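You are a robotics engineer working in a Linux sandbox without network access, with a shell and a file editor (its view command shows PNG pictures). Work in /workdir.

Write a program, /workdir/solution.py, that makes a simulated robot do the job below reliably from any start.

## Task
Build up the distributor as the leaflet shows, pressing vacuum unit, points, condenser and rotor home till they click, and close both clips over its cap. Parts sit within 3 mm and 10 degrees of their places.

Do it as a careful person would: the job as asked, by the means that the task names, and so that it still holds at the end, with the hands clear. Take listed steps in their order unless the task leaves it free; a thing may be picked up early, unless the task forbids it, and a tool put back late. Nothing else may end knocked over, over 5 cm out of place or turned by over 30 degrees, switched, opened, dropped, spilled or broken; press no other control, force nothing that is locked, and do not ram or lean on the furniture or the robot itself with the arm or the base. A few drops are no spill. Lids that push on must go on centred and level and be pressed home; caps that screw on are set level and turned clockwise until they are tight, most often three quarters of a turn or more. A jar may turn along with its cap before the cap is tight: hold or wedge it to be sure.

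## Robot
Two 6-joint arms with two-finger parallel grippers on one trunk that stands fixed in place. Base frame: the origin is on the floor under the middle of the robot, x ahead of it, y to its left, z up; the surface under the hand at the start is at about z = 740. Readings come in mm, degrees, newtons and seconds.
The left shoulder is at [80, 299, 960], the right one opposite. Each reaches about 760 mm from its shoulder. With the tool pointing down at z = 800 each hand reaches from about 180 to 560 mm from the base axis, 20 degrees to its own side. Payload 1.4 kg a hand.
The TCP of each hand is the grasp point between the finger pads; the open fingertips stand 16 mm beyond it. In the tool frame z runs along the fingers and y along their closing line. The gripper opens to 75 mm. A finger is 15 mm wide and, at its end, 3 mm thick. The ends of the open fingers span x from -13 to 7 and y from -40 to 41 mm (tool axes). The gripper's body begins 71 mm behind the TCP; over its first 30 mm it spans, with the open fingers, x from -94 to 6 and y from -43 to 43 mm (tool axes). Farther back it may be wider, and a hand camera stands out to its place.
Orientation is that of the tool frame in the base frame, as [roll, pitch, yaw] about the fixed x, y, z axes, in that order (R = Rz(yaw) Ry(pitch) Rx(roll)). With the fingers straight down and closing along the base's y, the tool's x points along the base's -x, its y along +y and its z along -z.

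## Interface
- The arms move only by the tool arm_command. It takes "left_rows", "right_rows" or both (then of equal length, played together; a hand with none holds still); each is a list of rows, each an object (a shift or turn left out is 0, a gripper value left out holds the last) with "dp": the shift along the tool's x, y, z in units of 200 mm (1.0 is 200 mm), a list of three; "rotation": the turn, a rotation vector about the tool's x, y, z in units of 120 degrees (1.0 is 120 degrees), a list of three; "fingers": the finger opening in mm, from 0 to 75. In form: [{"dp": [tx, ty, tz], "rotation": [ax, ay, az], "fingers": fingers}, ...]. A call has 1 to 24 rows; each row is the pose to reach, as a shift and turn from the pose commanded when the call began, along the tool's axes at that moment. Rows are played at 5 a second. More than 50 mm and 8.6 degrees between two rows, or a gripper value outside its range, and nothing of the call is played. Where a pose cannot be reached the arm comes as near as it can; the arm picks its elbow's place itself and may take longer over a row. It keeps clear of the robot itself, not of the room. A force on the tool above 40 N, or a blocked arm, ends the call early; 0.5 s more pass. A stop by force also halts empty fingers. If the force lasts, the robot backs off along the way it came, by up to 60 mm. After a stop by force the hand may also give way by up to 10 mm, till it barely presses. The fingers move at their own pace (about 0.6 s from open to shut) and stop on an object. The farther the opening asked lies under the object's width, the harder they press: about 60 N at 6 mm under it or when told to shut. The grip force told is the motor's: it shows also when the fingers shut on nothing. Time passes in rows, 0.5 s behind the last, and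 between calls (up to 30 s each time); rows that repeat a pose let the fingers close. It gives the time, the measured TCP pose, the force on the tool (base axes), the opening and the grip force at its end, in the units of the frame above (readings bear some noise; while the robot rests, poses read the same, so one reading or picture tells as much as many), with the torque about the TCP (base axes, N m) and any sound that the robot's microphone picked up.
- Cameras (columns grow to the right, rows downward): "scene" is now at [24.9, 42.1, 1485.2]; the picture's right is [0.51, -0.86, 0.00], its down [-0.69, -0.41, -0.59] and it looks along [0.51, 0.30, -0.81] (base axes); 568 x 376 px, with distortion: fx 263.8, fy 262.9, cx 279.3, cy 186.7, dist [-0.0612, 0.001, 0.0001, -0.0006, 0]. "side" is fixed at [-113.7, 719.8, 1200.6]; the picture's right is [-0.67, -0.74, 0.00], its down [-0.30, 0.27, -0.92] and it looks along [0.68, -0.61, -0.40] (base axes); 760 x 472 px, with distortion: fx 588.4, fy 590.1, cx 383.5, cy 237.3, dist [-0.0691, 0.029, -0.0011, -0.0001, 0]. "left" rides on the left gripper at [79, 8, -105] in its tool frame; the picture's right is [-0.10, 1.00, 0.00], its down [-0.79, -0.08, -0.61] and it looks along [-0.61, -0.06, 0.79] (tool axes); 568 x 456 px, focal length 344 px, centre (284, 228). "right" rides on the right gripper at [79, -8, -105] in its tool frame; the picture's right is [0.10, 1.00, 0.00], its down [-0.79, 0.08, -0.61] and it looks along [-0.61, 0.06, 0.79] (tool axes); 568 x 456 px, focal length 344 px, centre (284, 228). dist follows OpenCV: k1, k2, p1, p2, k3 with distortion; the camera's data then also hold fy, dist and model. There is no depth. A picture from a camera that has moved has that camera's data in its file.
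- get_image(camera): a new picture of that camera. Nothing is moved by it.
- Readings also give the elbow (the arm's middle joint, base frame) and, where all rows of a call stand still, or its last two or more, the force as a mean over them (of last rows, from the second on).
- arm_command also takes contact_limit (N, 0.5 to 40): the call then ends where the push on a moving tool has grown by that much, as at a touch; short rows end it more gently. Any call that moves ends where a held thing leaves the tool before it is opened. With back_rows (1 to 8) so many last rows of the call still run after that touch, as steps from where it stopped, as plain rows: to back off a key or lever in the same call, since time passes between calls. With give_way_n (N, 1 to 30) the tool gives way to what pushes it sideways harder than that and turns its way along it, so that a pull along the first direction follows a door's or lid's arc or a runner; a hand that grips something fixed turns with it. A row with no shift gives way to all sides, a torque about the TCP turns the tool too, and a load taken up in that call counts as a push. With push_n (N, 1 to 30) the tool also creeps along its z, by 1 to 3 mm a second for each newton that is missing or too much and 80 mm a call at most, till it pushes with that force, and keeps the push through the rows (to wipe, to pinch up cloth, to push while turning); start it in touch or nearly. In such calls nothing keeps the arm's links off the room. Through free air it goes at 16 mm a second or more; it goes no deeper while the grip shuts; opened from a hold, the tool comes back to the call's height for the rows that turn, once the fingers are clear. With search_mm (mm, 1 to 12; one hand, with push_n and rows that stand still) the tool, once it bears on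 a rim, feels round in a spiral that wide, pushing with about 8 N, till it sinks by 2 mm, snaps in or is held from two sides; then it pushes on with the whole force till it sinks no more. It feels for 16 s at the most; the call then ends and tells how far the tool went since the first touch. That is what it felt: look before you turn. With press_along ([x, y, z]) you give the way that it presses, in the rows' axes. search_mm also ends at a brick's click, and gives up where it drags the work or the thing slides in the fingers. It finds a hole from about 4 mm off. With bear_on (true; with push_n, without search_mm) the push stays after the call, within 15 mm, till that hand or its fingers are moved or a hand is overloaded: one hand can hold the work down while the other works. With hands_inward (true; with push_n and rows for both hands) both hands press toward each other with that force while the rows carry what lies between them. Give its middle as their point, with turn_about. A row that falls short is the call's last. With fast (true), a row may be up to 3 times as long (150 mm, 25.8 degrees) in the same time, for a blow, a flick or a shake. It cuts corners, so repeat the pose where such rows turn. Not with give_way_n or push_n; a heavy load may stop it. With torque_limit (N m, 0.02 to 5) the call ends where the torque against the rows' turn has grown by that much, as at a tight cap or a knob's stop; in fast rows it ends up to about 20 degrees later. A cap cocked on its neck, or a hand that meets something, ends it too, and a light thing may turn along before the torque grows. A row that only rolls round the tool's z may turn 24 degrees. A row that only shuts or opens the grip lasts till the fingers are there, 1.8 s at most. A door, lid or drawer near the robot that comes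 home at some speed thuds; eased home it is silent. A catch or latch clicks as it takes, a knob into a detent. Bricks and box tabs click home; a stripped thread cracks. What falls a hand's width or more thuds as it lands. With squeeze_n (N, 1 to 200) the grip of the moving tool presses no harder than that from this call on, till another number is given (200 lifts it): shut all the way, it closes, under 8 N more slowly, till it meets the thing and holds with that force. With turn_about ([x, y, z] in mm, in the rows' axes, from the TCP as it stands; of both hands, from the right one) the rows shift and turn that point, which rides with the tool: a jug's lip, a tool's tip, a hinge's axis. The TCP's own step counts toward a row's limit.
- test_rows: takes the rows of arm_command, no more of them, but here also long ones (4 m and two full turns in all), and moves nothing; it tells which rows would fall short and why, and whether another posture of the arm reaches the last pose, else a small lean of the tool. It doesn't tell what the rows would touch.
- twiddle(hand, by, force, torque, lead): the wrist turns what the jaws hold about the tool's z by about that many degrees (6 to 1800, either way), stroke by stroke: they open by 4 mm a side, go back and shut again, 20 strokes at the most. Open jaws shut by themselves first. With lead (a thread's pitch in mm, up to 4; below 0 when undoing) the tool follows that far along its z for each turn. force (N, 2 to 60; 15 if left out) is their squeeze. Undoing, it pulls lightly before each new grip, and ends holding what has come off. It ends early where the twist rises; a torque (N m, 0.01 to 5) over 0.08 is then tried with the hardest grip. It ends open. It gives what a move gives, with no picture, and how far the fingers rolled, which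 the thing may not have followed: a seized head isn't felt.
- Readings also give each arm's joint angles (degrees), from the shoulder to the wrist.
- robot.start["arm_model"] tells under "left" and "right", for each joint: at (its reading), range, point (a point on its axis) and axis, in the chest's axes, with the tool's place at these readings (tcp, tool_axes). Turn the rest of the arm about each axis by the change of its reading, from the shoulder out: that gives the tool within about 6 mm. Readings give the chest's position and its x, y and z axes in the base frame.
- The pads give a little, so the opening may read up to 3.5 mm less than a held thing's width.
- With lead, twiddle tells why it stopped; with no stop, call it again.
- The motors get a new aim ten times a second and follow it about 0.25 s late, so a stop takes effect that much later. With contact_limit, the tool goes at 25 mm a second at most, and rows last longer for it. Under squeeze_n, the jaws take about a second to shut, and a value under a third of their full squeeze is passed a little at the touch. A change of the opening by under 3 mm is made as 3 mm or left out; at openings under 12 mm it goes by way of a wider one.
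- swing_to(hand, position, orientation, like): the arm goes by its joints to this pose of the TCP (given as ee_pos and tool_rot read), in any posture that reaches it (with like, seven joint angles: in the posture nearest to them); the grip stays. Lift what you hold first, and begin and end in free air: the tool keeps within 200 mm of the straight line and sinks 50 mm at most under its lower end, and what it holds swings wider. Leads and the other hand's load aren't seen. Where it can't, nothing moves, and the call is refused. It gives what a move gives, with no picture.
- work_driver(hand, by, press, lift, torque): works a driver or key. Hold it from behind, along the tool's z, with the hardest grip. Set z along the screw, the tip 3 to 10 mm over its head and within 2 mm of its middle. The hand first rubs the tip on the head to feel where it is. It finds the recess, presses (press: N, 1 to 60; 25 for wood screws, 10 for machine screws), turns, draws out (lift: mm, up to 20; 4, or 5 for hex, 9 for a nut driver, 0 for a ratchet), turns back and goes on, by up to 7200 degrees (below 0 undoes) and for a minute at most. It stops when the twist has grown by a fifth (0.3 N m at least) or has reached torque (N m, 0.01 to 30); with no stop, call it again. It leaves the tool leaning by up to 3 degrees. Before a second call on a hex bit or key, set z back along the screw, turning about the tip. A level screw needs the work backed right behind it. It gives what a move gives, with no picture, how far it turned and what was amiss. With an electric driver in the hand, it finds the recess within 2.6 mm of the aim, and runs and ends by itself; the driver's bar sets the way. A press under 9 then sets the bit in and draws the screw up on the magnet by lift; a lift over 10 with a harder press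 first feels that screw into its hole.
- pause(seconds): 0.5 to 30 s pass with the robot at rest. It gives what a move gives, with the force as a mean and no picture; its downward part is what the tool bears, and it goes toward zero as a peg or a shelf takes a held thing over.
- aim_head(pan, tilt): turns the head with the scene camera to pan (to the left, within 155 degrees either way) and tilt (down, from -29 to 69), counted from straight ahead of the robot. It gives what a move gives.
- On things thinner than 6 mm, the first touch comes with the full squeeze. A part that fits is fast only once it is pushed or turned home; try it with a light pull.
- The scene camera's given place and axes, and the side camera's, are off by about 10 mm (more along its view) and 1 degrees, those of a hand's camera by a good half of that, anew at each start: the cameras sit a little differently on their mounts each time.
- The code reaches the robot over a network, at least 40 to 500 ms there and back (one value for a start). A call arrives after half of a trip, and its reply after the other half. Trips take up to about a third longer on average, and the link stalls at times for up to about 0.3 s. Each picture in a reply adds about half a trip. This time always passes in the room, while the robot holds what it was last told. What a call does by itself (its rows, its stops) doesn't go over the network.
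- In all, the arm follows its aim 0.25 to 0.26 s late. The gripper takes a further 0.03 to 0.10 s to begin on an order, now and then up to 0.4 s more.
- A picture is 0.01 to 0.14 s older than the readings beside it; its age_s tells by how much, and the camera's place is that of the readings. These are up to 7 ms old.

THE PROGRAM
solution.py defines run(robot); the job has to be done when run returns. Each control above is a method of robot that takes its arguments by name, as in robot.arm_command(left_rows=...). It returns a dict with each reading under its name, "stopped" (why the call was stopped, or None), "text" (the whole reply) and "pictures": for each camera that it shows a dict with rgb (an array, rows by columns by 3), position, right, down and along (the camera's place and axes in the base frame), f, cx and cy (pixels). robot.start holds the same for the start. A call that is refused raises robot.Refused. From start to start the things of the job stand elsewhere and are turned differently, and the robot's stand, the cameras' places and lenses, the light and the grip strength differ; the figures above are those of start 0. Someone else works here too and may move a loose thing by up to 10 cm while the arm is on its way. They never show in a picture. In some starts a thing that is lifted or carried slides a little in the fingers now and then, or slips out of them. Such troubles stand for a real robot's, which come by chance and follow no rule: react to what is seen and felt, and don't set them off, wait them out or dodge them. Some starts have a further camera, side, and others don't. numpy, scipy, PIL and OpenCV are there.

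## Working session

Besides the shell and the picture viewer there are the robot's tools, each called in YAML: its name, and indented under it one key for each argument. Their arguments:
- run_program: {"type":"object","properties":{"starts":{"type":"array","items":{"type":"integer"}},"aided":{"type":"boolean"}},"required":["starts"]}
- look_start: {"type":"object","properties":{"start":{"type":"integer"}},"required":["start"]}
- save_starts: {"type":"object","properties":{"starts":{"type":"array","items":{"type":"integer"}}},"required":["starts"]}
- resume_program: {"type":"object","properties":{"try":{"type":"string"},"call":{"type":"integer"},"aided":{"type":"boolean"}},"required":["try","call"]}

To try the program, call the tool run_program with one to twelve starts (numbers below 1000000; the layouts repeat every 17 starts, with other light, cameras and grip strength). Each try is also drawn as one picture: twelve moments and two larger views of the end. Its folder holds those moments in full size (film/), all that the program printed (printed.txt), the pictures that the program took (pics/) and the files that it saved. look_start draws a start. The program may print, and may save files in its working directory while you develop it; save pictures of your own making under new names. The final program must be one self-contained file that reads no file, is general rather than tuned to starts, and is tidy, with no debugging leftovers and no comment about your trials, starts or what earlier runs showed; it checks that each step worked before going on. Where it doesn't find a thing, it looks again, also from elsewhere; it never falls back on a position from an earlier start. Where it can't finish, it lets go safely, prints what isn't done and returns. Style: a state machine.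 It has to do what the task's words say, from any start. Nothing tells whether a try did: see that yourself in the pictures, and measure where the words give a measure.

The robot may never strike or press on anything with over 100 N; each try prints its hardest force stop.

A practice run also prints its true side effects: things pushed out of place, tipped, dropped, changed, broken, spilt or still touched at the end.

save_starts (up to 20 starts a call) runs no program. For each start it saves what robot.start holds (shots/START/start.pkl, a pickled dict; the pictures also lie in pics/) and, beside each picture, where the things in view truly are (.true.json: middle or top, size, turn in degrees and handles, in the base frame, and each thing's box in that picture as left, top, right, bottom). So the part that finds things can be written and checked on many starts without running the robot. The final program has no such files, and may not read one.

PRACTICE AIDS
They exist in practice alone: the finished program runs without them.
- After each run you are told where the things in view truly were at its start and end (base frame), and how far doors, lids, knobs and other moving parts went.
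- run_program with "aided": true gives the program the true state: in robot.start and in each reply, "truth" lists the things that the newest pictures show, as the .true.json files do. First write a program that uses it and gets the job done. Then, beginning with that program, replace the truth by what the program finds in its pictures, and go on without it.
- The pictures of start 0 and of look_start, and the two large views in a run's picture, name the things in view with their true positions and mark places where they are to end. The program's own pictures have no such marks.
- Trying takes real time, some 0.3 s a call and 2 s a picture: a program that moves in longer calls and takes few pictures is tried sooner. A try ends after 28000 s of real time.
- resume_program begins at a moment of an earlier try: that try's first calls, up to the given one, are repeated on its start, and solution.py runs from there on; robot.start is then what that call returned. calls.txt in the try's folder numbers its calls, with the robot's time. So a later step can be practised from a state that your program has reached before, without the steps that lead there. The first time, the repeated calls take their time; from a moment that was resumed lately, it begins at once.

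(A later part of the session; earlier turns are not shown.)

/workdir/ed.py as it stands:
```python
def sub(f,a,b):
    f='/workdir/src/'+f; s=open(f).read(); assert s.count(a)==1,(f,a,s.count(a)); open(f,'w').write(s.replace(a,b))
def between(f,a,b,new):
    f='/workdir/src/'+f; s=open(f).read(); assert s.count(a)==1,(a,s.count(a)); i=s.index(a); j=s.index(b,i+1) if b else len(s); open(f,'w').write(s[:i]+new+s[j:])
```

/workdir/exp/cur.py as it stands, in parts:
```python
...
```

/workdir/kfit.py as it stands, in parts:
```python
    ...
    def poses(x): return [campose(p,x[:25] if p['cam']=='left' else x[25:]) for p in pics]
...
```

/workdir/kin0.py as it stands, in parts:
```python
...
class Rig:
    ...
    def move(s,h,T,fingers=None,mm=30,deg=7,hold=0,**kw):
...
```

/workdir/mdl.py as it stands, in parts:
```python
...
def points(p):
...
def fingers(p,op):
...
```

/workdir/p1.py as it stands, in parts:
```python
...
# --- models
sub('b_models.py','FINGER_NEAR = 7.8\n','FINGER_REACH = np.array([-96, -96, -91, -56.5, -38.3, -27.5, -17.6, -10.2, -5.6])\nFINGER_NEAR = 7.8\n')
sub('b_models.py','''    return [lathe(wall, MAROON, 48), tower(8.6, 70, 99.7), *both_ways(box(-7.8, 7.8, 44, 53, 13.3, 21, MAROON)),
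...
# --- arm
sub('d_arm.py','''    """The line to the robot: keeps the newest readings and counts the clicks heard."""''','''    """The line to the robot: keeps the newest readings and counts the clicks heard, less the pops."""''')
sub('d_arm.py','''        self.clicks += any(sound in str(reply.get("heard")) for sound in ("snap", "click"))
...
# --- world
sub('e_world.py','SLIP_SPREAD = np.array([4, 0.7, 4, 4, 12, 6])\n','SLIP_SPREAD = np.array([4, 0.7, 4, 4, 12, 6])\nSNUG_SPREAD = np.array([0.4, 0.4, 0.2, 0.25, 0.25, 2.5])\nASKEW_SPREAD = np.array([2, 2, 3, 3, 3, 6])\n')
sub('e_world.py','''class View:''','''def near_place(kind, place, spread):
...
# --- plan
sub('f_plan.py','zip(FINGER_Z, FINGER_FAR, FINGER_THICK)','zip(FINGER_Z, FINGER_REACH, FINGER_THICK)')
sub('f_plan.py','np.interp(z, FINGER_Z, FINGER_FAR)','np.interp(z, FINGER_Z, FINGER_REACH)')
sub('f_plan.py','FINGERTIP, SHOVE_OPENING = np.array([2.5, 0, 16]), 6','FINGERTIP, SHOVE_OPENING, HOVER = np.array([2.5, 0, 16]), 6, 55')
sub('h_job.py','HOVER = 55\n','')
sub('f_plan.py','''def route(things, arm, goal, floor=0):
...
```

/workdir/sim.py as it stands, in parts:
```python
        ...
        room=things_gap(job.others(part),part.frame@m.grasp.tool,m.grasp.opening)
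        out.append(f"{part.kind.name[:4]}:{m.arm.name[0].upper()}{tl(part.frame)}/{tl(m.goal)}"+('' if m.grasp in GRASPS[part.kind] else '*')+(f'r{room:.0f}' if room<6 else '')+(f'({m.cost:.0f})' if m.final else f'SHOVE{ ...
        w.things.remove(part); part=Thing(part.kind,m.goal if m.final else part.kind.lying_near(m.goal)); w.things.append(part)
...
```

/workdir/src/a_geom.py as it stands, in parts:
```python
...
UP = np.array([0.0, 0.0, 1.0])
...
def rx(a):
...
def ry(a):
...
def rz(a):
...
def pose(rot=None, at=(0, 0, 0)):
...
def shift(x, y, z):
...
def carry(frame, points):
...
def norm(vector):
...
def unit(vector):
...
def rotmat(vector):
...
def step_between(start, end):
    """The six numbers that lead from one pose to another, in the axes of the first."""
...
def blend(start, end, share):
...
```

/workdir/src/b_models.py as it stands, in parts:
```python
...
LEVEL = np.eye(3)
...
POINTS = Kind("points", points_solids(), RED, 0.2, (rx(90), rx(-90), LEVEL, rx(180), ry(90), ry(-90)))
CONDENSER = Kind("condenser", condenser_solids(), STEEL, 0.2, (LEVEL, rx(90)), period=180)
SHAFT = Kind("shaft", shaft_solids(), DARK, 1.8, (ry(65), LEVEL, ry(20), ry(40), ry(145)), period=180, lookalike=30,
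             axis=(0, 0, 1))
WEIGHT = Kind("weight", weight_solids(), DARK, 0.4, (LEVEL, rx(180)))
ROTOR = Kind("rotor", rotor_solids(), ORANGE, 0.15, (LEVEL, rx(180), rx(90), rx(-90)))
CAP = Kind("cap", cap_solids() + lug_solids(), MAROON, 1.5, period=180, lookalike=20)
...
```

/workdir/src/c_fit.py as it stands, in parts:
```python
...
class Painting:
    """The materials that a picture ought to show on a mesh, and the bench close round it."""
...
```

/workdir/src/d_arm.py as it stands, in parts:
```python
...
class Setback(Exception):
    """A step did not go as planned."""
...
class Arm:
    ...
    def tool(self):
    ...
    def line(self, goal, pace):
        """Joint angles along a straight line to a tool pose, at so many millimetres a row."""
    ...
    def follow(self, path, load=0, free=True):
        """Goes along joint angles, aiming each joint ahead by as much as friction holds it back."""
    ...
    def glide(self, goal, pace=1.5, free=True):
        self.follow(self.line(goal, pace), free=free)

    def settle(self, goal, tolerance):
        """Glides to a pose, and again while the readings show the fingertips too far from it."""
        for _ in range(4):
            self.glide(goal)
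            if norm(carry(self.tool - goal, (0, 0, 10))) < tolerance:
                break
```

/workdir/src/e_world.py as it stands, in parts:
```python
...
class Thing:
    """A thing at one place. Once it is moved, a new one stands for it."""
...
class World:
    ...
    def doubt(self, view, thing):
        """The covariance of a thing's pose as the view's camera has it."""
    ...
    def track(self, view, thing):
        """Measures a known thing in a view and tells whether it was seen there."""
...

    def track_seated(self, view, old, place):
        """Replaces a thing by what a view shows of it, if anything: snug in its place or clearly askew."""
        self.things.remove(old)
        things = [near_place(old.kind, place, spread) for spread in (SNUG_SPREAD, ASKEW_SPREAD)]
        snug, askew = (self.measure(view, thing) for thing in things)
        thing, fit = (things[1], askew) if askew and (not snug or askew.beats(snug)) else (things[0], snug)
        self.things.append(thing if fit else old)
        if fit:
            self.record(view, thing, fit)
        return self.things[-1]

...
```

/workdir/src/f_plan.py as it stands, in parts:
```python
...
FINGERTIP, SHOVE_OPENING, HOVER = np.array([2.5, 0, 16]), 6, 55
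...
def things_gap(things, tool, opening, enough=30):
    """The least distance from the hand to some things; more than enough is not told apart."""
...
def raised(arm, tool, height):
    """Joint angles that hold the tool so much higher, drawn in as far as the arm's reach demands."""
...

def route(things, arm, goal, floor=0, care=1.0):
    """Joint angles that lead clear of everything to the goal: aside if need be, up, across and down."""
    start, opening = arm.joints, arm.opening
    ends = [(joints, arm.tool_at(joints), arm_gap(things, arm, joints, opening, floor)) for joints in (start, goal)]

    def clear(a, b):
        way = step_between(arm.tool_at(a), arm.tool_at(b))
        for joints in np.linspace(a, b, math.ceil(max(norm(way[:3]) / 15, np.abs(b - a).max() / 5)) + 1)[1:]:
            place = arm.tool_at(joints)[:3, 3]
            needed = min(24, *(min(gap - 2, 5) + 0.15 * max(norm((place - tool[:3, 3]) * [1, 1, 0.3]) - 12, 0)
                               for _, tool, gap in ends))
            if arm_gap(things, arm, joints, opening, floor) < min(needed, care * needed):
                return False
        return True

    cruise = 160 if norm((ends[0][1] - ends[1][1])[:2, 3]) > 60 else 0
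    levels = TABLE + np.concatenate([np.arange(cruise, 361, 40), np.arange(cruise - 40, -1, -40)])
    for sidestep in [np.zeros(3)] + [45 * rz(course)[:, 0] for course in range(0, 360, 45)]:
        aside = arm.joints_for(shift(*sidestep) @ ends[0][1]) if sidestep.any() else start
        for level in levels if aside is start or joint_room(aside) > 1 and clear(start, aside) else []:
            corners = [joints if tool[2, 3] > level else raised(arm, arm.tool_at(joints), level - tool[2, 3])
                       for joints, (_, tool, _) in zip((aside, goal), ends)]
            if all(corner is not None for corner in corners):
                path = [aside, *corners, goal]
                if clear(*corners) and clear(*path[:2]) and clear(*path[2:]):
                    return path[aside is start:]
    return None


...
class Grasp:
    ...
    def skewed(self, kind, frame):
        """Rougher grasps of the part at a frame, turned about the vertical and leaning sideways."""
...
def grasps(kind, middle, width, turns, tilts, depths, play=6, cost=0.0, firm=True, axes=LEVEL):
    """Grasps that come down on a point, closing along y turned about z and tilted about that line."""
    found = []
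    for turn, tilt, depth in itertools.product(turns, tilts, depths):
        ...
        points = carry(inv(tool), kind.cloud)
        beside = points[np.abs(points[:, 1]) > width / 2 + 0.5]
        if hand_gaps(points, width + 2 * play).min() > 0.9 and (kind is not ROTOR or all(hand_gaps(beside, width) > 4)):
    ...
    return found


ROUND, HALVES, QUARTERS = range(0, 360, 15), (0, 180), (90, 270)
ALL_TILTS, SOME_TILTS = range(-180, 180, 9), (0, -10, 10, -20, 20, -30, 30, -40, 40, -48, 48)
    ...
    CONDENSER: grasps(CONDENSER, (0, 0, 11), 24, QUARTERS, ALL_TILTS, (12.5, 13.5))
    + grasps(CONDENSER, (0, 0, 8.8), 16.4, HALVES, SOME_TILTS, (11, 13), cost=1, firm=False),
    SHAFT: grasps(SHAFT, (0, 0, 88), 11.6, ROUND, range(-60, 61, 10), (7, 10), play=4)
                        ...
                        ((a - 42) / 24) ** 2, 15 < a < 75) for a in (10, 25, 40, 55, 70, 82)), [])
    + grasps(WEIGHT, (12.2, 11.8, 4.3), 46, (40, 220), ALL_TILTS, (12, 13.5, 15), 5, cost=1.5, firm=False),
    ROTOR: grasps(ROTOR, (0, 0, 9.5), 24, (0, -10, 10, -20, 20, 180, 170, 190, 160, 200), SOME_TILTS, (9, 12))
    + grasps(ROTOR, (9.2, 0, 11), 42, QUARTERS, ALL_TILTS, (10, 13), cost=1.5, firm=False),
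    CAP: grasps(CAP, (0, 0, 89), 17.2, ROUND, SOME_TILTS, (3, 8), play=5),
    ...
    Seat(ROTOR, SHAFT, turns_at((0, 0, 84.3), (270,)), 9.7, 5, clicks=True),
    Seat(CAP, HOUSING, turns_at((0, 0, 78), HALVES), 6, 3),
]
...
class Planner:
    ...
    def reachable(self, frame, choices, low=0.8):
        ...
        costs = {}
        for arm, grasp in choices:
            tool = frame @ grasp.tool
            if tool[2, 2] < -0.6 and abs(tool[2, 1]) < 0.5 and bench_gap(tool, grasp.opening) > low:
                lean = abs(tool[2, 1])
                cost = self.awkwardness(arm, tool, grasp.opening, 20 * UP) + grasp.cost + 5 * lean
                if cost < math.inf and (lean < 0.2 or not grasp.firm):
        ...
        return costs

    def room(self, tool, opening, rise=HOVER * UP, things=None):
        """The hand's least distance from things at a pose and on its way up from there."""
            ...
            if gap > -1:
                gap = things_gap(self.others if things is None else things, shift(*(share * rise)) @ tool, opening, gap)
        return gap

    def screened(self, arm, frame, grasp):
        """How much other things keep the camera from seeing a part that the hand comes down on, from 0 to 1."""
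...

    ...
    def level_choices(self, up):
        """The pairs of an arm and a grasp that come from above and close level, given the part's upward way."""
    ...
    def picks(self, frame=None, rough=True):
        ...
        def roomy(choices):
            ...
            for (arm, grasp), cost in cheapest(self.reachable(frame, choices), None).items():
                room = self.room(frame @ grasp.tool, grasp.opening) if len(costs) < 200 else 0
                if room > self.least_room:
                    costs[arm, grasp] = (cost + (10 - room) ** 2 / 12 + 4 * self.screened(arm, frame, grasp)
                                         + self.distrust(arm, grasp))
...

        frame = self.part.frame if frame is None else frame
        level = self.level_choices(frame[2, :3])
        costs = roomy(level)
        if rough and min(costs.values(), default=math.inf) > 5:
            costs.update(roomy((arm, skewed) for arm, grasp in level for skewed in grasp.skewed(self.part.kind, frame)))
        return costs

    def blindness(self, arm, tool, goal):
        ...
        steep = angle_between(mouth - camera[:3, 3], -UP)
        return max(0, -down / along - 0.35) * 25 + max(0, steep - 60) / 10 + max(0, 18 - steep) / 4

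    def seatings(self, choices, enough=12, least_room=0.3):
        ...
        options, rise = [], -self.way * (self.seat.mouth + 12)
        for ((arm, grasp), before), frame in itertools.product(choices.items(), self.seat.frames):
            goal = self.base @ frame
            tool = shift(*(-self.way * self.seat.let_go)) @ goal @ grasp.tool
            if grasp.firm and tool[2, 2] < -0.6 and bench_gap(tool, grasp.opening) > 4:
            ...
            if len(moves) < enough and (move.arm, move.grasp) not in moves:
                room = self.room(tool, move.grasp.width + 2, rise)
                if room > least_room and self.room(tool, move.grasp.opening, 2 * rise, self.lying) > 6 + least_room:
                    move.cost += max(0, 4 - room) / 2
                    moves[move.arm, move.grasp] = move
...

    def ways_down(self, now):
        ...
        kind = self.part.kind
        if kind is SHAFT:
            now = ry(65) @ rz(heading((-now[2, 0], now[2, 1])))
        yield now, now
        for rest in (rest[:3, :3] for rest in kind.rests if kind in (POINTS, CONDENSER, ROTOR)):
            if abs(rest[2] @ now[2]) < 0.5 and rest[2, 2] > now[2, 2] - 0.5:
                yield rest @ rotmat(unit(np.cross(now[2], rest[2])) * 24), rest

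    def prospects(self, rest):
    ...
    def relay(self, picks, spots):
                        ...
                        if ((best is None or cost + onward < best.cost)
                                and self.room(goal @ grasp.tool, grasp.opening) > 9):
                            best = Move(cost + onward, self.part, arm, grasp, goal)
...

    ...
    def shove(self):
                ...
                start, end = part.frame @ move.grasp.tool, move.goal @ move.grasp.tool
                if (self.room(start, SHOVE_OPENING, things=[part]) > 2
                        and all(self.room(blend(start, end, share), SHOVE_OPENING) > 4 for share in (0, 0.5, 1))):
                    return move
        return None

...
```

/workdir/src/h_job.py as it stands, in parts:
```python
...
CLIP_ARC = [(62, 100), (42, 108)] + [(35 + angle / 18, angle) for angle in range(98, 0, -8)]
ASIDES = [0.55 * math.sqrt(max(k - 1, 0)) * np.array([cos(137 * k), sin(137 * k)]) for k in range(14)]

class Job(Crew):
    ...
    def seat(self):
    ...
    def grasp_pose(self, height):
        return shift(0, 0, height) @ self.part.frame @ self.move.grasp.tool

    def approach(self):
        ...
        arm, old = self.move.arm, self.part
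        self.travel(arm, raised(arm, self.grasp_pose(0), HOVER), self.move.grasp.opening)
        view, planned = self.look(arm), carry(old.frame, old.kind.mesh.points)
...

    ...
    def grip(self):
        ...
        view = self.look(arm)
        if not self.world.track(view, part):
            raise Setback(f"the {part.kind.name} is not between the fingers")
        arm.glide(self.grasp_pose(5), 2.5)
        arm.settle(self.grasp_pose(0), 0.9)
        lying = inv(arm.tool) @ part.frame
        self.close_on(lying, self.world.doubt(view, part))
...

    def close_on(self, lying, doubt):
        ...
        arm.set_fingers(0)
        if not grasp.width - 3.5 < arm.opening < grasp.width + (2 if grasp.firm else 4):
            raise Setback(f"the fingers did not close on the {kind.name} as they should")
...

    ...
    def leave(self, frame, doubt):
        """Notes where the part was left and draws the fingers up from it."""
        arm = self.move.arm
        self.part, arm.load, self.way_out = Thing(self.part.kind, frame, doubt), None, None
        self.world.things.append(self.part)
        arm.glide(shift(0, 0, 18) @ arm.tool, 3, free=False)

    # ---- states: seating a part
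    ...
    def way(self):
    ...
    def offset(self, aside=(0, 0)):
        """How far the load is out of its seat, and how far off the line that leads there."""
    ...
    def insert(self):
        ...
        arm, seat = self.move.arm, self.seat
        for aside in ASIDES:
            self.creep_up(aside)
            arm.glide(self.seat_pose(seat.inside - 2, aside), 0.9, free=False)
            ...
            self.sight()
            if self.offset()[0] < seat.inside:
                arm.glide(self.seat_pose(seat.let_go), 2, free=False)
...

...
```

```bash
cd /workdir; cp -r src src_bak4; cat > /tmp/e.py <<'E'
from ed import *
# rests
sub('b_models.py','0.2, (LEVEL, rx(90)), period=180)','0.2, (LEVEL, rx(90), ry(90)), period=180)')
sub('b_models.py','0.4, (LEVEL, rx(180)))','0.4, (LEVEL, rx(180), ry(90) @ rz(-42), ry(-90) @ rz(-42)))')
sub('b_models.py','(LEVEL, rx(180), rx(90), rx(-90)))','(LEVEL, rx(180), ry(11) @ rx(90), ry(11) @ rx(-90)))')
sub('e_world.py','''    if kind is SHAFT:
        doubt[5, 5] += 15 ** 2
''','''    doubt[5, 5] += {SHAFT: 15, WEIGHT: 4, ROTOR: 4}.get(kind, 0) ** 2
''')
sub('e_world.py','''    def track_seated(''','''    def hides(self, view, thing):
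        """Whether the view ought to show next to nothing of a thing."""
        fit = self.fit(view, thing)
        return fit is None or Painting(view.picture, fit.mesh, fit.frame, fit.others).shown < 0.25

    def track_seated(''')
# planning
sub('f_plan.py','''def route(things''','''def withdrawn(tool, rise):
    """The tool moved by a rise, though at first along the planes of its fingers."""
    across = tool[:3, 1]
    return shift(*(rise - across * (across @ rise) * 24 / max(norm(rise), 24))) @ tool


def route(things''')
sub('f_plan.py','shift(*(share * rise)) @ tool, opening, gap)','withdrawn(tool, share * rise), opening, gap)')
sub('f_plan.py','''                room = self.room(frame @ grasp.tool, grasp.opening) if len(costs) < 200 else 0
                if room > self.least_room:
''','''                tool = frame @ grasp.tool
                room = self.room(tool, grasp.opening) if len(costs) < 200 else 0
                if room > self.least_room and self.room(withdrawn(tool, 11 * UP), grasp.opening, things=[part]) > 3:
''')
sub('f_plan.py','''        level = self.level_choices(frame[2, :3])
''','''        part, level = Thing(self.part.kind, frame), self.level_choices(frame[2, :3])
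''')
sub('f_plan.py','grasp.skewed(self.part.kind, frame)','grasp.skewed(part.kind, frame)')
sub('f_plan.py','''    + grasps(WEIGHT, (12.2, 11.8, 4.3), 46, (40, 220), ALL_TILTS, (12, 13.5, 15), 5, cost=1.5, firm=False),''',
'''    + sum((grasps(WEIGHT, (12.2, 11.8, z), 46, (40, 220), ALL_TILTS, (12, 13.5), 5, 1.5 + abs(z - 4.3) / 4, False)
           for z in (0.3, 4.3, 8.3)), []),''')
sub('f_plan.py','''grasps(ROTOR, (9.2, 0, 11), 42, QUARTERS, ALL_TILTS, (10, 13), cost=1.5, firm=False),''',
'''sum((grasps(ROTOR, rz(a) @ (9.2, 0, 12), 41.7, (a + 90, a + 270), ALL_TILTS, (10, 13), 6, 1.5 + abs(a) / 10, False)
           for a in (0, -11, 11)), []),''')
sub('f_plan.py','''        beside = points[np.abs(points[:, 1]) > width / 2 + 0.5]''','''        beside = points[np.abs(points[:, 1]) > width / 2 + 0.8]''')
sub('f_plan.py','(0, 0, 8.8), 16.4, HALVES, SOME_TILTS,','(0, 0, 8.8), 16.4, HALVES, ALL_TILTS,')
sub('f_plan.py','''        for rest in (rest[:3, :3] for rest in kind.rests if kind in (POINTS, CONDENSER, ROTOR)):
            if abs(rest[2] @ now[2]) < 0.5 and rest[2, 2] > now[2, 2] - 0.5:
                yield rest @ rotmat(unit(np.cross(now[2], rest[2])) * 24), rest
''','''        for rest in (rest[:3, :3] for rest in kind.rests if kind.axis is None):
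            if abs(rest[2] @ now[2]) < 0.5 and rest[2, 2] > now[2, 2] - 0.5:
                short = 5 if kind is WEIGHT and rest[2, 2] < 0.5 else 24
                yield rest @ rotmat(unit(np.cross(now[2], rest[2])) * short), rest
''')
sub('f_plan.py','''        for ((arm, grasp), before), frame in itertools.product(choices.items(), self.seat.frames):
            goal = self.base @ frame
''','''        goals = [self.base @ frame for frame in self.seat.frames]
        if self.seat.turned_in:
            goals = [min(goals, key=lambda goal: norm(step_between(goal, self.part.frame)))]
        for ((arm, grasp), before), goal in itertools.product(choices.items(), goals):
''')
sub('f_plan.py','- 0.35) * 25','- 0.35) * 40')
sub('f_plan.py','HALVES), 6, 3),','HALVES), 6, 4),')
# arm
sub('d_arm.py','''        self.follow(self.line(goal, pace), free=free)
''','''        """Goes straight to a pose. Free means that nothing ought to touch the hand on its way."""
        self.follow(self.line(goal, pace), free=free)
        if free and self.miss(goal) > 15:
            raise Setback(f"the {self.name} hand is held up")

    def miss(self, goal):
        return norm(carry(self.tool - goal, (0, 0, 10)))
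''')
sub('d_arm.py','if norm(carry(self.tool - goal, (0, 0, 10))) < tolerance:','if self.miss(goal) < tolerance:')
# job
sub('h_job.py','return shift(0, 0, height) @ self.part.frame @ self.move.grasp.tool','return withdrawn(self.part.frame @ self.move.grasp.tool, height * UP)')
sub('h_job.py','raised(arm, self.grasp_pose(0), HOVER)','raised(arm, self.grasp_pose(24), HOVER - 24)')
sub('h_job.py','''        if not self.world.track(view, part):
            raise Setback(f"the {part.kind.name} is not between the fingers")
        arm.glide(self.grasp_pose(5), 2.5)
        arm.settle(self.grasp_pose(0), 0.9)
''','''        if not (self.world.track(view, part) or self.world.hides(view, part)):
            raise Setback(f"the {part.kind.name} is not between the fingers")
        arm.glide(self.grasp_pose(5), 2.5)
        arm.settle(self.grasp_pose(0), 0.9)
        if arm.miss(self.grasp_pose(0)) > 6:
            raise Setback(f"the fingers do not get round the {part.kind.name}")
''')
sub('h_job.py','grasp.width + (2 if grasp.firm else 4)','grasp.width + (2.8 if grasp.firm else 4)')
sub('h_job.py','arm.glide(shift(0, 0, 18) @ arm.tool, 3, free=False)','arm.glide(withdrawn(arm.tool, 18 * UP), 3, free=False)')
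sub('h_job.py','ASIDES = [0.55 *','ASIDES = [0.8 *')
sub('h_job.py','''        for aside in ASIDES:
''','''        for count, aside in enumerate(ASIDES):
''')
sub('h_job.py','if self.offset()[0] < seat.inside:','if self.offset()[0] < np.interp(count, (1, 6), (seat.inside, seat.mouth - 1)):')
E
python3 /tmp/e.py; sed -i 's/raised(m.arm,job.grasp_pose(0),HOVER)/raised(m.arm,job.grasp_pose(24),HOVER-24)/' sim.py; export OMP_NUM_THREADS=1; (python3 sim.py 0 1 2 3 4  > /tmp/s1.txt & python3 sim.py 5 6 7 8 9 10 11 12 13 14 15 16 > /tmp/s2.txt; wait); cat /tmp/s1.txt /tmp/s2.txt
```

```text
0 41s shaf:L-6/-5> vacu:L20/24(2) plat:L10/10(0) poin:L27/-39> poin:L-0/0(0) cond:L0/0(0) shaf:L18/-50(6) shaf:L10/10(1) weig:L20/20(3) weig:L24/24*r3> weig:L20/20(3) roto:L0/0(3) cap:L-10/-10(3)
1 44s poin:L36/-30> vacu:L15/18(2) plat:L40/40> plat:L0/0(0) poin:L0/0(0) cond:L9/9(1) shaf:L45/-20(5) shaf:L10/10(1) weig:L20/20(3) weig:R-21/-21*> weig:L-0/0(1) roto:L20/20(1) cap:R-0/-0> cap:L-10/-10(1)
2 15s weig:L0/0> vacu:R25/24(2) plat:L30/30(2) poin:L45/-21> poin:R9/9(0) cond:L27/27(3) shaf:R-5/-5> shaf:R-45/20(4) shaf:R10/10(0) weig:R10/10(1) weig:R20/20(2) roto:R0/0(0) cap:R0/-0(0)
3 150s vacu:R23/24(2) plat:R-10/-10(1) poin:R45/45*> poin:R27/-39> poin:R-0/-0(0) cond:R45/45*> cond:R0/-0(0) cap:R-0/-0> shaf:R45/-20(4) shaf:R-0/-0(0) weig:R10/10(2) weig:R41/41*r5> weig:R10/10(2) roto:R-10/-10(0) cap:R0/-0(0)
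4 12s vacu:L25/24(2) plat:L-0/0(1) poin:L27/-39> poin:L9/9(1) cond:L-0/-0> cond:R9/9(1) shaf:R44/-20(6) shaf:L10/10(2) weig:R20/20(2) weig:R20/20(2) roto:R-10/-10(1) cap:R30/30> cap:R-10/-10(1)
5 13s roto:L28/-28*> vacu:L25/24(2) plat:L10/10(1) poin:L18/18> poin:L27/-39> poin:L0/0(0) cond:L0/0(0) shaf:L45/-20(5) shaf:L10/10(1) weig:L20/20(3) weig:R-0/-0> weig:L10/10(1) roto:L-10/-10(0) cap:R30/30> cap:L-10/-10(2)
6 10s vacu:L31/30(3) plat:L-0/-0(0) poin:L45/-21r2> poin:L0/-0(0) cond:L0/-0(0) shaf:R-11/-11> shaf:L45/-20(5) shaf:L10/10(1) weig:L10/10(2) weig:L10/10(2) roto:L20/20(2) cap:L-10/-10(2)
7 14s vacu:L24/24(2) plat:L0/0(1) poin:L9/9> poin:L27/-39> poin:L0/0(0) cond:L18/18> cond:L0/0(0) shaf:L25/-40r6(7) shaf:L10/10(1) weig:L10/10(1) weig:R10/10> weig:L20/20(2) roto:L31/31*> roto:L0/0(0) cap:R40/40> cap:L-10/-10(1)
8 14s vacu:L-0/-0> vacu:L24/24(2) plat:L-0/0(0) poin:L27/-39> poin:L0/0(0) cond:L0/0(0) shaf:R-7/-5> shaf:L45/-20(4) shaf:L-0/-0(0) weig:L-10/-10(2) weig:L10/10> weig:L-0/-0(1) roto:R20/20(3) cap:R-10/-10(1)
9 13s vacu:L21/24(2) plat:L-28/28*r2> plat:L-0/-0(0) poin:L45/45> poin:L0/0> poin:L27/-39> poin:L0/-0(0) cond:L9/9(1) shaf:L-10/-10(1) shaf:L10/10(1) weig:L20/20(4) weig:L10/10(1) roto:R40/40(5) cap:L20/20(4)
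10 16s weig:L0/0> vacu:L24/24(2) plat:L0/-0(1) poin:L27/-39> poin:L9/9(1) cond:L18/18(2) shaf:R-6/-5> shaf:L25/-40(6) shaf:L10/10(2) weig:L0/-0(1) weig:L-0/-0r6> weig:L20/20(3) roto:L-0/0r5(4) cap:R20/20> cap:L-10/-10(1)
11 11s vacu:L24/24(2) plat:L-0/0(0) poin:L27/-39> poin:L0/-0(0) cond:L0/0(0) shaf:L25/-5> shaf:L15/-50(5) shaf:L0/0(0) weig:L10/10(1) weig:L20/20(2) roto:L-0/-0(0) cap:R-10/-10> cap:L-0/0(1)
12 10s shaf:L16/15> vacu:L15/18(2) plat:L10/10(1) poin:L36/36> poin:L27/-39> poin:R-0/0(0) cond:L18/18(2) shaf:R35/-30(5) shaf:R-0/-0(0) weig:R10/10(1) weig:R0/-0(5) roto:R-0/0(1) cap:R-0/-0(0)
13 13s cap:L-0/-0> vacu:L25/24(2) plat:L10/10(0) poin:R27/27r5> poin:L27/-39> poin:L0/0(0) cond:L9/9(1) shaf:R17/-50(6) shaf:L10/10(0) weig:L20/20(5) weig:R10/10> weig:L-0/0(1) roto:R30/30(2) cap:L0/0(0)
14 134s roto:R9/9> shaf:R-8/-8*SHOVE[-37.   9.] shaf:R8/8*SHOVE[-26. -27.] shaf:R-8/-8*SHOVE[-37.   9.] shaf:R-8/-8*SHOVE[-27.  26.] shaf:R-8/-8*SHOVE[-27.  26.] shaf:R-8/-8*SHOVE[-27.  26.] shaf:R-8/-8*SHOVE[-27.  26.] LOOP
15 15s shaf:L27/25> vacu:L22/24(2) plat:L10/10(0) poin:L-0/-0> poin:L9/9> poin:L27/-39> poin:L-0/-0(0) cond:L9/9(1) shaf:L45/-20(5) shaf:L10/10(1) weig:L0/0(1) weig:R-0/-0> weig:L20/20(2) roto:R10/10> roto:L0/0(0) cap:R-0/-0> cap:L0/0(0)
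16 13s vacu:L25/24(2) plat:L30/30> plat:L-0/0(0) poin:L27/-39> poin:L-0/-0(0) cond:L0/-0(0) shaf:L16/15> shaf:L5/5> shaf:L45/-20(5) shaf:L10/10(1) weig:L10/10(1) weig:L10/10(3) roto:L-0/-0(0) cap:R-10/-10> cap:L0/0(0)
```

```bash
cd /workdir; cat > /tmp/e.py <<'E'
from ed import *
between('f_plan.py','def withdrawn','def route','''def withdrawn(tool, height):
    """The tool drawn back along its fingers by up to 24 mm, and from there upward."""
    return shift(0, 0, max(height - 24, 0)) @ tool @ shift(0, 0, -min(height, 24))


def descent(tool):
    return [withdrawn(tool, height) for height in (0, 11, 24, 38, HOVER)]


''')
between('f_plan.py','    def room(self','    def screened','''    def room(self, tools, opening, things=None):
        """The hand's least distance from things at some poses."""
        gap = 10
        for tool in tools:
            if gap > -1:
                gap = things_gap(self.others if things is None else things, tool, opening, gap)
        return gap

''')
sub('f_plan.py','''                tool = frame @ grasp.tool
                room = self.room(tool, grasp.opening) if len(costs) < 200 else 0
                if room > self.least_room and self.room(withdrawn(tool, 11 * UP), grasp.opening, things=[part]) > 3:
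''','''                tools = descent(frame @ grasp.tool) if len(costs) < 200 else None
                room = self.room(tools, grasp.opening) if tools else 0
                if room > self.least_room and self.room(tools[1:], grasp.opening, [part]) > 3:
''')
sub('f_plan.py','''                room = self.room(tool, move.grasp.width + 2, rise)
                if room > least_room and self.room(tool, move.grasp.opening, 2 * rise, self.lying) > 6 + least_room:
''','''                tools = [shift(*(share * rise)) @ tool for share in (0, 0.2, 0.45, 0.7, 1, 1.5, 2)]
                room = self.room(tools[:5], move.grasp.width + 2)
                if room > least_room and self.room(tools, move.grasp.opening, self.lying) > 6 + least_room:
''')
sub('f_plan.py','self.room(goal @ grasp.tool, grasp.opening) > 9','self.room(descent(goal @ grasp.tool), grasp.opening) > 9')
sub('f_plan.py','''                if (self.room(start, SHOVE_OPENING, things=[part]) > 2
                        and all(self.room(blend(start, end, share), SHOVE_OPENING) > 4 for share in (0, 0.5, 1))):
''','''                if (self.room(descent(start), SHOVE_OPENING, [part]) > 2
                        and self.room([*descent(start), blend(start, end, 0.5), *descent(end)], SHOVE_OPENING) > 4):
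''')
sub('h_job.py','self.move.grasp.tool, height * UP)','self.move.grasp.tool, height)')
sub('h_job.py','''        """Notes where the part was left and draws the fingers up from it."""
        arm = self.move.arm
        self.part, arm.load, self.way_out = Thing(self.part.kind, frame, doubt), None, None
        self.world.things.append(self.part)
        arm.glide(withdrawn(arm.tool, 18 * UP), 3, free=False)
''','''        """Notes where the part was left and draws the fingers back from it."""
        arm = self.move.arm
        self.part, arm.load, self.way_out = Thing(self.part.kind, frame, doubt), None, None
        self.world.things.append(self.part)
        arm.glide(shift(0, 0, 18) @ arm.tool if self.move.final else withdrawn(arm.tool, 22), 3, free=False)
''')
E
python3 /tmp/e.py; export OMP_NUM_THREADS=1; (python3 sim.py 0 1 2 3 4  > /tmp/s1.txt & python3 sim.py 5 6 7 8 9 10 11 12 13 14 15 16 > /tmp/s2.txt; wait); cat /tmp/s1.txt /tmp/s2.txt
```

```text
0 41s shaf:L-6/-5> vacu:L20/24(2) plat:L10/10(0) poin:L27/-39> poin:L-0/0(0) cond:L0/0(0) shaf:L18/-50(6) shaf:L10/10(1) weig:L20/20(3) weig:L24/24*r3> weig:L20/20(3) roto:L0/0(3) cap:L-10/-10(3)
1 50s vacu:L15/18(2) plat:L40/40> plat:L0/0(0) poin:L45/-26*> poin:L0/0(0) cond:L9/9(1) shaf:L45/-20(5) shaf:L10/10(1) weig:L20/20(3) weig:R-21/-21*> weig:L-0/0(1) roto:L20/20(1) cap:R-0/-0> cap:L-10/-10(1)
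2 15s weig:L0/0> vacu:R25/24(2) plat:L30/30(2) poin:L45/-21> poin:R9/9(0) cond:L27/27(3) shaf:R-5/-5> shaf:R-45/20(4) shaf:R10/10(0) weig:R10/10(1) weig:R20/20(2) roto:R0/0(0) cap:R0/-0(0)
3 147s vacu:R23/24(2) plat:R-10/-10(1) poin:R45/45*> poin:R27/-39> poin:R-0/-0(0) cond:R45/45*> cond:R0/-0(0) cap:R-0/-0> shaf:R45/-20(4) shaf:R-0/-0(0) weig:R10/10(2) weig:R41/41*r5> weig:R10/10(2) roto:R-10/-10(0) cap:R0/-0(0)
4 12s vacu:L25/24(2) plat:L-0/0(1) poin:L27/-39> poin:L9/9(1) cond:L-0/-0> cond:R9/9(1) shaf:R44/-20(6) shaf:L10/10(2) weig:R20/20(2) weig:R20/20(2) roto:R-10/-10(1) cap:R30/30> cap:R-10/-10(1)
5 13s roto:L28/-28*> vacu:L25/24(2) plat:L10/10(1) poin:L18/18> poin:L27/-39> poin:L0/0(0) cond:L0/0(0) shaf:L45/-20(5) shaf:L10/10(1) weig:L20/20(3) weig:R-0/-0> weig:L10/10(1) roto:L-10/-10(0) cap:R30/30> cap:L-10/-10(2)
6 10s vacu:L31/30(3) plat:L-0/-0(0) poin:L45/-21r2> poin:L0/-0(0) cond:L0/-0(0) shaf:R-11/-11> shaf:L45/-20(5) shaf:L10/10(1) weig:L10/10(2) weig:L10/10(2) roto:L20/20(2) cap:L-10/-10(2)
7 14s vacu:L24/24(2) plat:L0/0(1) poin:L9/9> poin:L27/-39> poin:L0/0(0) cond:L18/18> cond:L0/0(0) shaf:L25/-40r6(7) shaf:L10/10(1) weig:L10/10(1) weig:R10/10> weig:L20/20(2) roto:L31/31*> roto:L0/0(0) cap:R40/40> cap:L-10/-10(1)
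8 11s vacu:L-0/-0> vacu:L24/24(2) plat:L-0/0(0) poin:L27/-39> poin:L0/0(0) cond:L0/0(0) shaf:L17/-50(7) shaf:L-0/-0(0) weig:L-10/-10(2) weig:L10/10> weig:L0/-0(1) roto:R20/20(1) cap:R-10/-10(1)
9 13s vacu:L21/24(2) plat:L-28/28*r2> plat:L-0/-0(0) poin:L45/45> poin:L0/0> poin:L27/-39> poin:L0/-0(0) cond:L9/9(1) shaf:L-10/-10(1) shaf:L10/10(1) weig:L20/20(4) weig:L10/10(1) roto:R40/40(5) cap:L20/20(4)
10 23s vacu:L24/24(2) plat:L0/-0(1) poin:L27/-39> poin:L9/9(1) cond:L18/18(2) shaf:R-6/-5> shaf:L45/-20(4) shaf:L10/10(2) weig:L20/20r4(6) weig:L-30/-30*> weig:L20/20(3) roto:L-0/0r5(4) cap:R20/20> cap:L-10/-10(1)
11 11s vacu:L24/24(2) plat:L-0/0(0) poin:L27/-39> poin:L0/-0(0) cond:L0/0(0) shaf:L25/-5> shaf:L15/-50(5) shaf:L0/0(0) weig:L10/10(1) weig:L20/20(2) roto:L-0/-0(0) cap:R-10/-10> cap:L-0/0(1)
12 10s shaf:L16/15> vacu:L15/18(2) plat:L10/10(1) poin:L36/36> poin:L27/-39> poin:R-0/0(0) cond:L18/18(2) shaf:R35/-30(5) shaf:R-0/-0(0) weig:R10/10(1) weig:R0/-0(5) roto:R-0/0(1) cap:R-0/-0(0)
13 14s cap:L-0/-0> vacu:L25/24(2) plat:L10/10(0) poin:R27/27r5> poin:L27/-39> poin:L0/0(0) cond:L9/9(1) shaf:R17/-50(6) shaf:L10/10(0) weig:L20/20(5) weig:R10/10> weig:L-0/0(1) roto:R30/30(2) cap:L0/0(0)
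14 12s vacu:R25/24(2) plat:R40/40> plat:R-0/-0(0) poin:R-18/48> poin:R-0/-0(0) cond:R-0/-0(0) shaf:R-21/-20> shaf:R45/-20(5) shaf:R0/-0(0) weig:R0/-0(1) weig:R-9/-9> weig:R-0/-0> weig:R10/10(1) roto:R-20/-20> roto:R0/-0(0) cap:R-0/0(0)
15 14s shaf:L27/25> vacu:L22/24(2) plat:L10/10(0) poin:L-0/-0> poin:L9/9> poin:L27/-39> poin:L-0/-0(0) cond:L9/9(1) shaf:L45/-20(5) shaf:L10/10(1) weig:L0/0(1) weig:R-0/-0> weig:L20/20(2) roto:R10/10> roto:L0/0(0) cap:R-0/-0> cap:L0/0(0)
16 13s vacu:L25/24(2) plat:L30/30> plat:L-0/0(0) poin:L27/-39> poin:L-0/-0(0) cond:L0/-0(0) shaf:L16/15> shaf:L5/5> shaf:L45/-20(5) shaf:L10/10(1) weig:L10/10(1) weig:L10/10(3) roto:L-0/-0(0) cap:R-10/-10> cap:L0/0(0)
```

```bash
cd /workdir && ls && wc -l src/*.py && cat mk.sh build.sh
```

```text
__pycache__
ba.py
ba0.pkl
ba1.pkl
build.sh
ck.py
crops.py
dev.py
ed.py
exp
fing.pkl
fm.py
g1.py
g2.py
house.pkl
house2.pkl
kfit.py
kin0.py
lag.py
lg.sh
maps.py
mdl.py
mk.sh
mont.py
p1.py
parts0.pkl
parts1.pkl
pics
plot.py
runs
sfm.py
shade.py
shots
sim.py
solution.py
src
src_bak1
src_bak2
src_bak3
src_bak4
st.sh
start0
t1.py
t10.py
t11.py
t12.py
t13.py
t14.py
t15.py
t16.py
t17.py
t18.py
t19.py
t2.py
t20.py
t21.py
t22.py
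t23.py
t24.py
t25.py
t26.py
t27.py
t28.py
t29.py
t3.py
t30.py
t31.py
t4.py
t40.py
t41.py
t42.py
t43.py
t44.py
t45.py
t46.py
t47.py
t48.py
t49.py
t5.py
t50.py
t51.py
t52.py
t53.py
t6.py
t7.py
t8.py
t9.py
tab.py
v
viz.py
   199 src/a_geom.py
   164 src/b_models.py
   327 src/c_fit.py
   284 src/d_arm.py
   349 src/e_world.py
   447 src/f_plan.py
   169 src/g_crew.py
   559 src/h_job.py
    86 src/kin0.py
   132 src/z_dev.py
  2716 total
#!/bin/bash
# usage: mk.sh UNTIL_STEP [RUN CALL]
cd /workdir; cat > exp/cur.py <<Q
def run(robot):
    import traceback
    tap = Tap(robot); t = time.process_time(); RES = "$2"
    if RES: job, state = restore(tap, RES, "$3")
    else: job = Job(tap); state = job.start
    try:
        while state and job.step < $1:
            describe(job, state); checkpoint(job, state); was = state.__name__
            try: state = state()
            except Setback as setback:
                note('SETBACK', was, setback); state = job.after(setback)
                if "$STOP": break
            if was == 'check' and "$GALLERY": gallery(job)
        if state: checkpoint(job, state); note('END', state.__name__)
    except Exception: note(traceback.format_exc()); print(traceback.format_exc()[-300:])
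    print('step', job.step, 'calls', DEV['calls'], 'pics', DEV['pics'], 'cpu', round(time.process_time() - t))
Q
./build.sh src/z_dev.py exp/cur.py
#!/bin/bash
# usage: build.sh [extra files]
cd /workdir; python3 - "$@" <<'P'
import sys,glob
fs=sorted(glob.glob('src/[a-h]_*.py'))+sys.argv[1:]
open('solution.py','w').write('\n\n'.join(open(f).read().strip('\n')+'\n' for f in fs))
P
python3 -m py_compile solution.py
```

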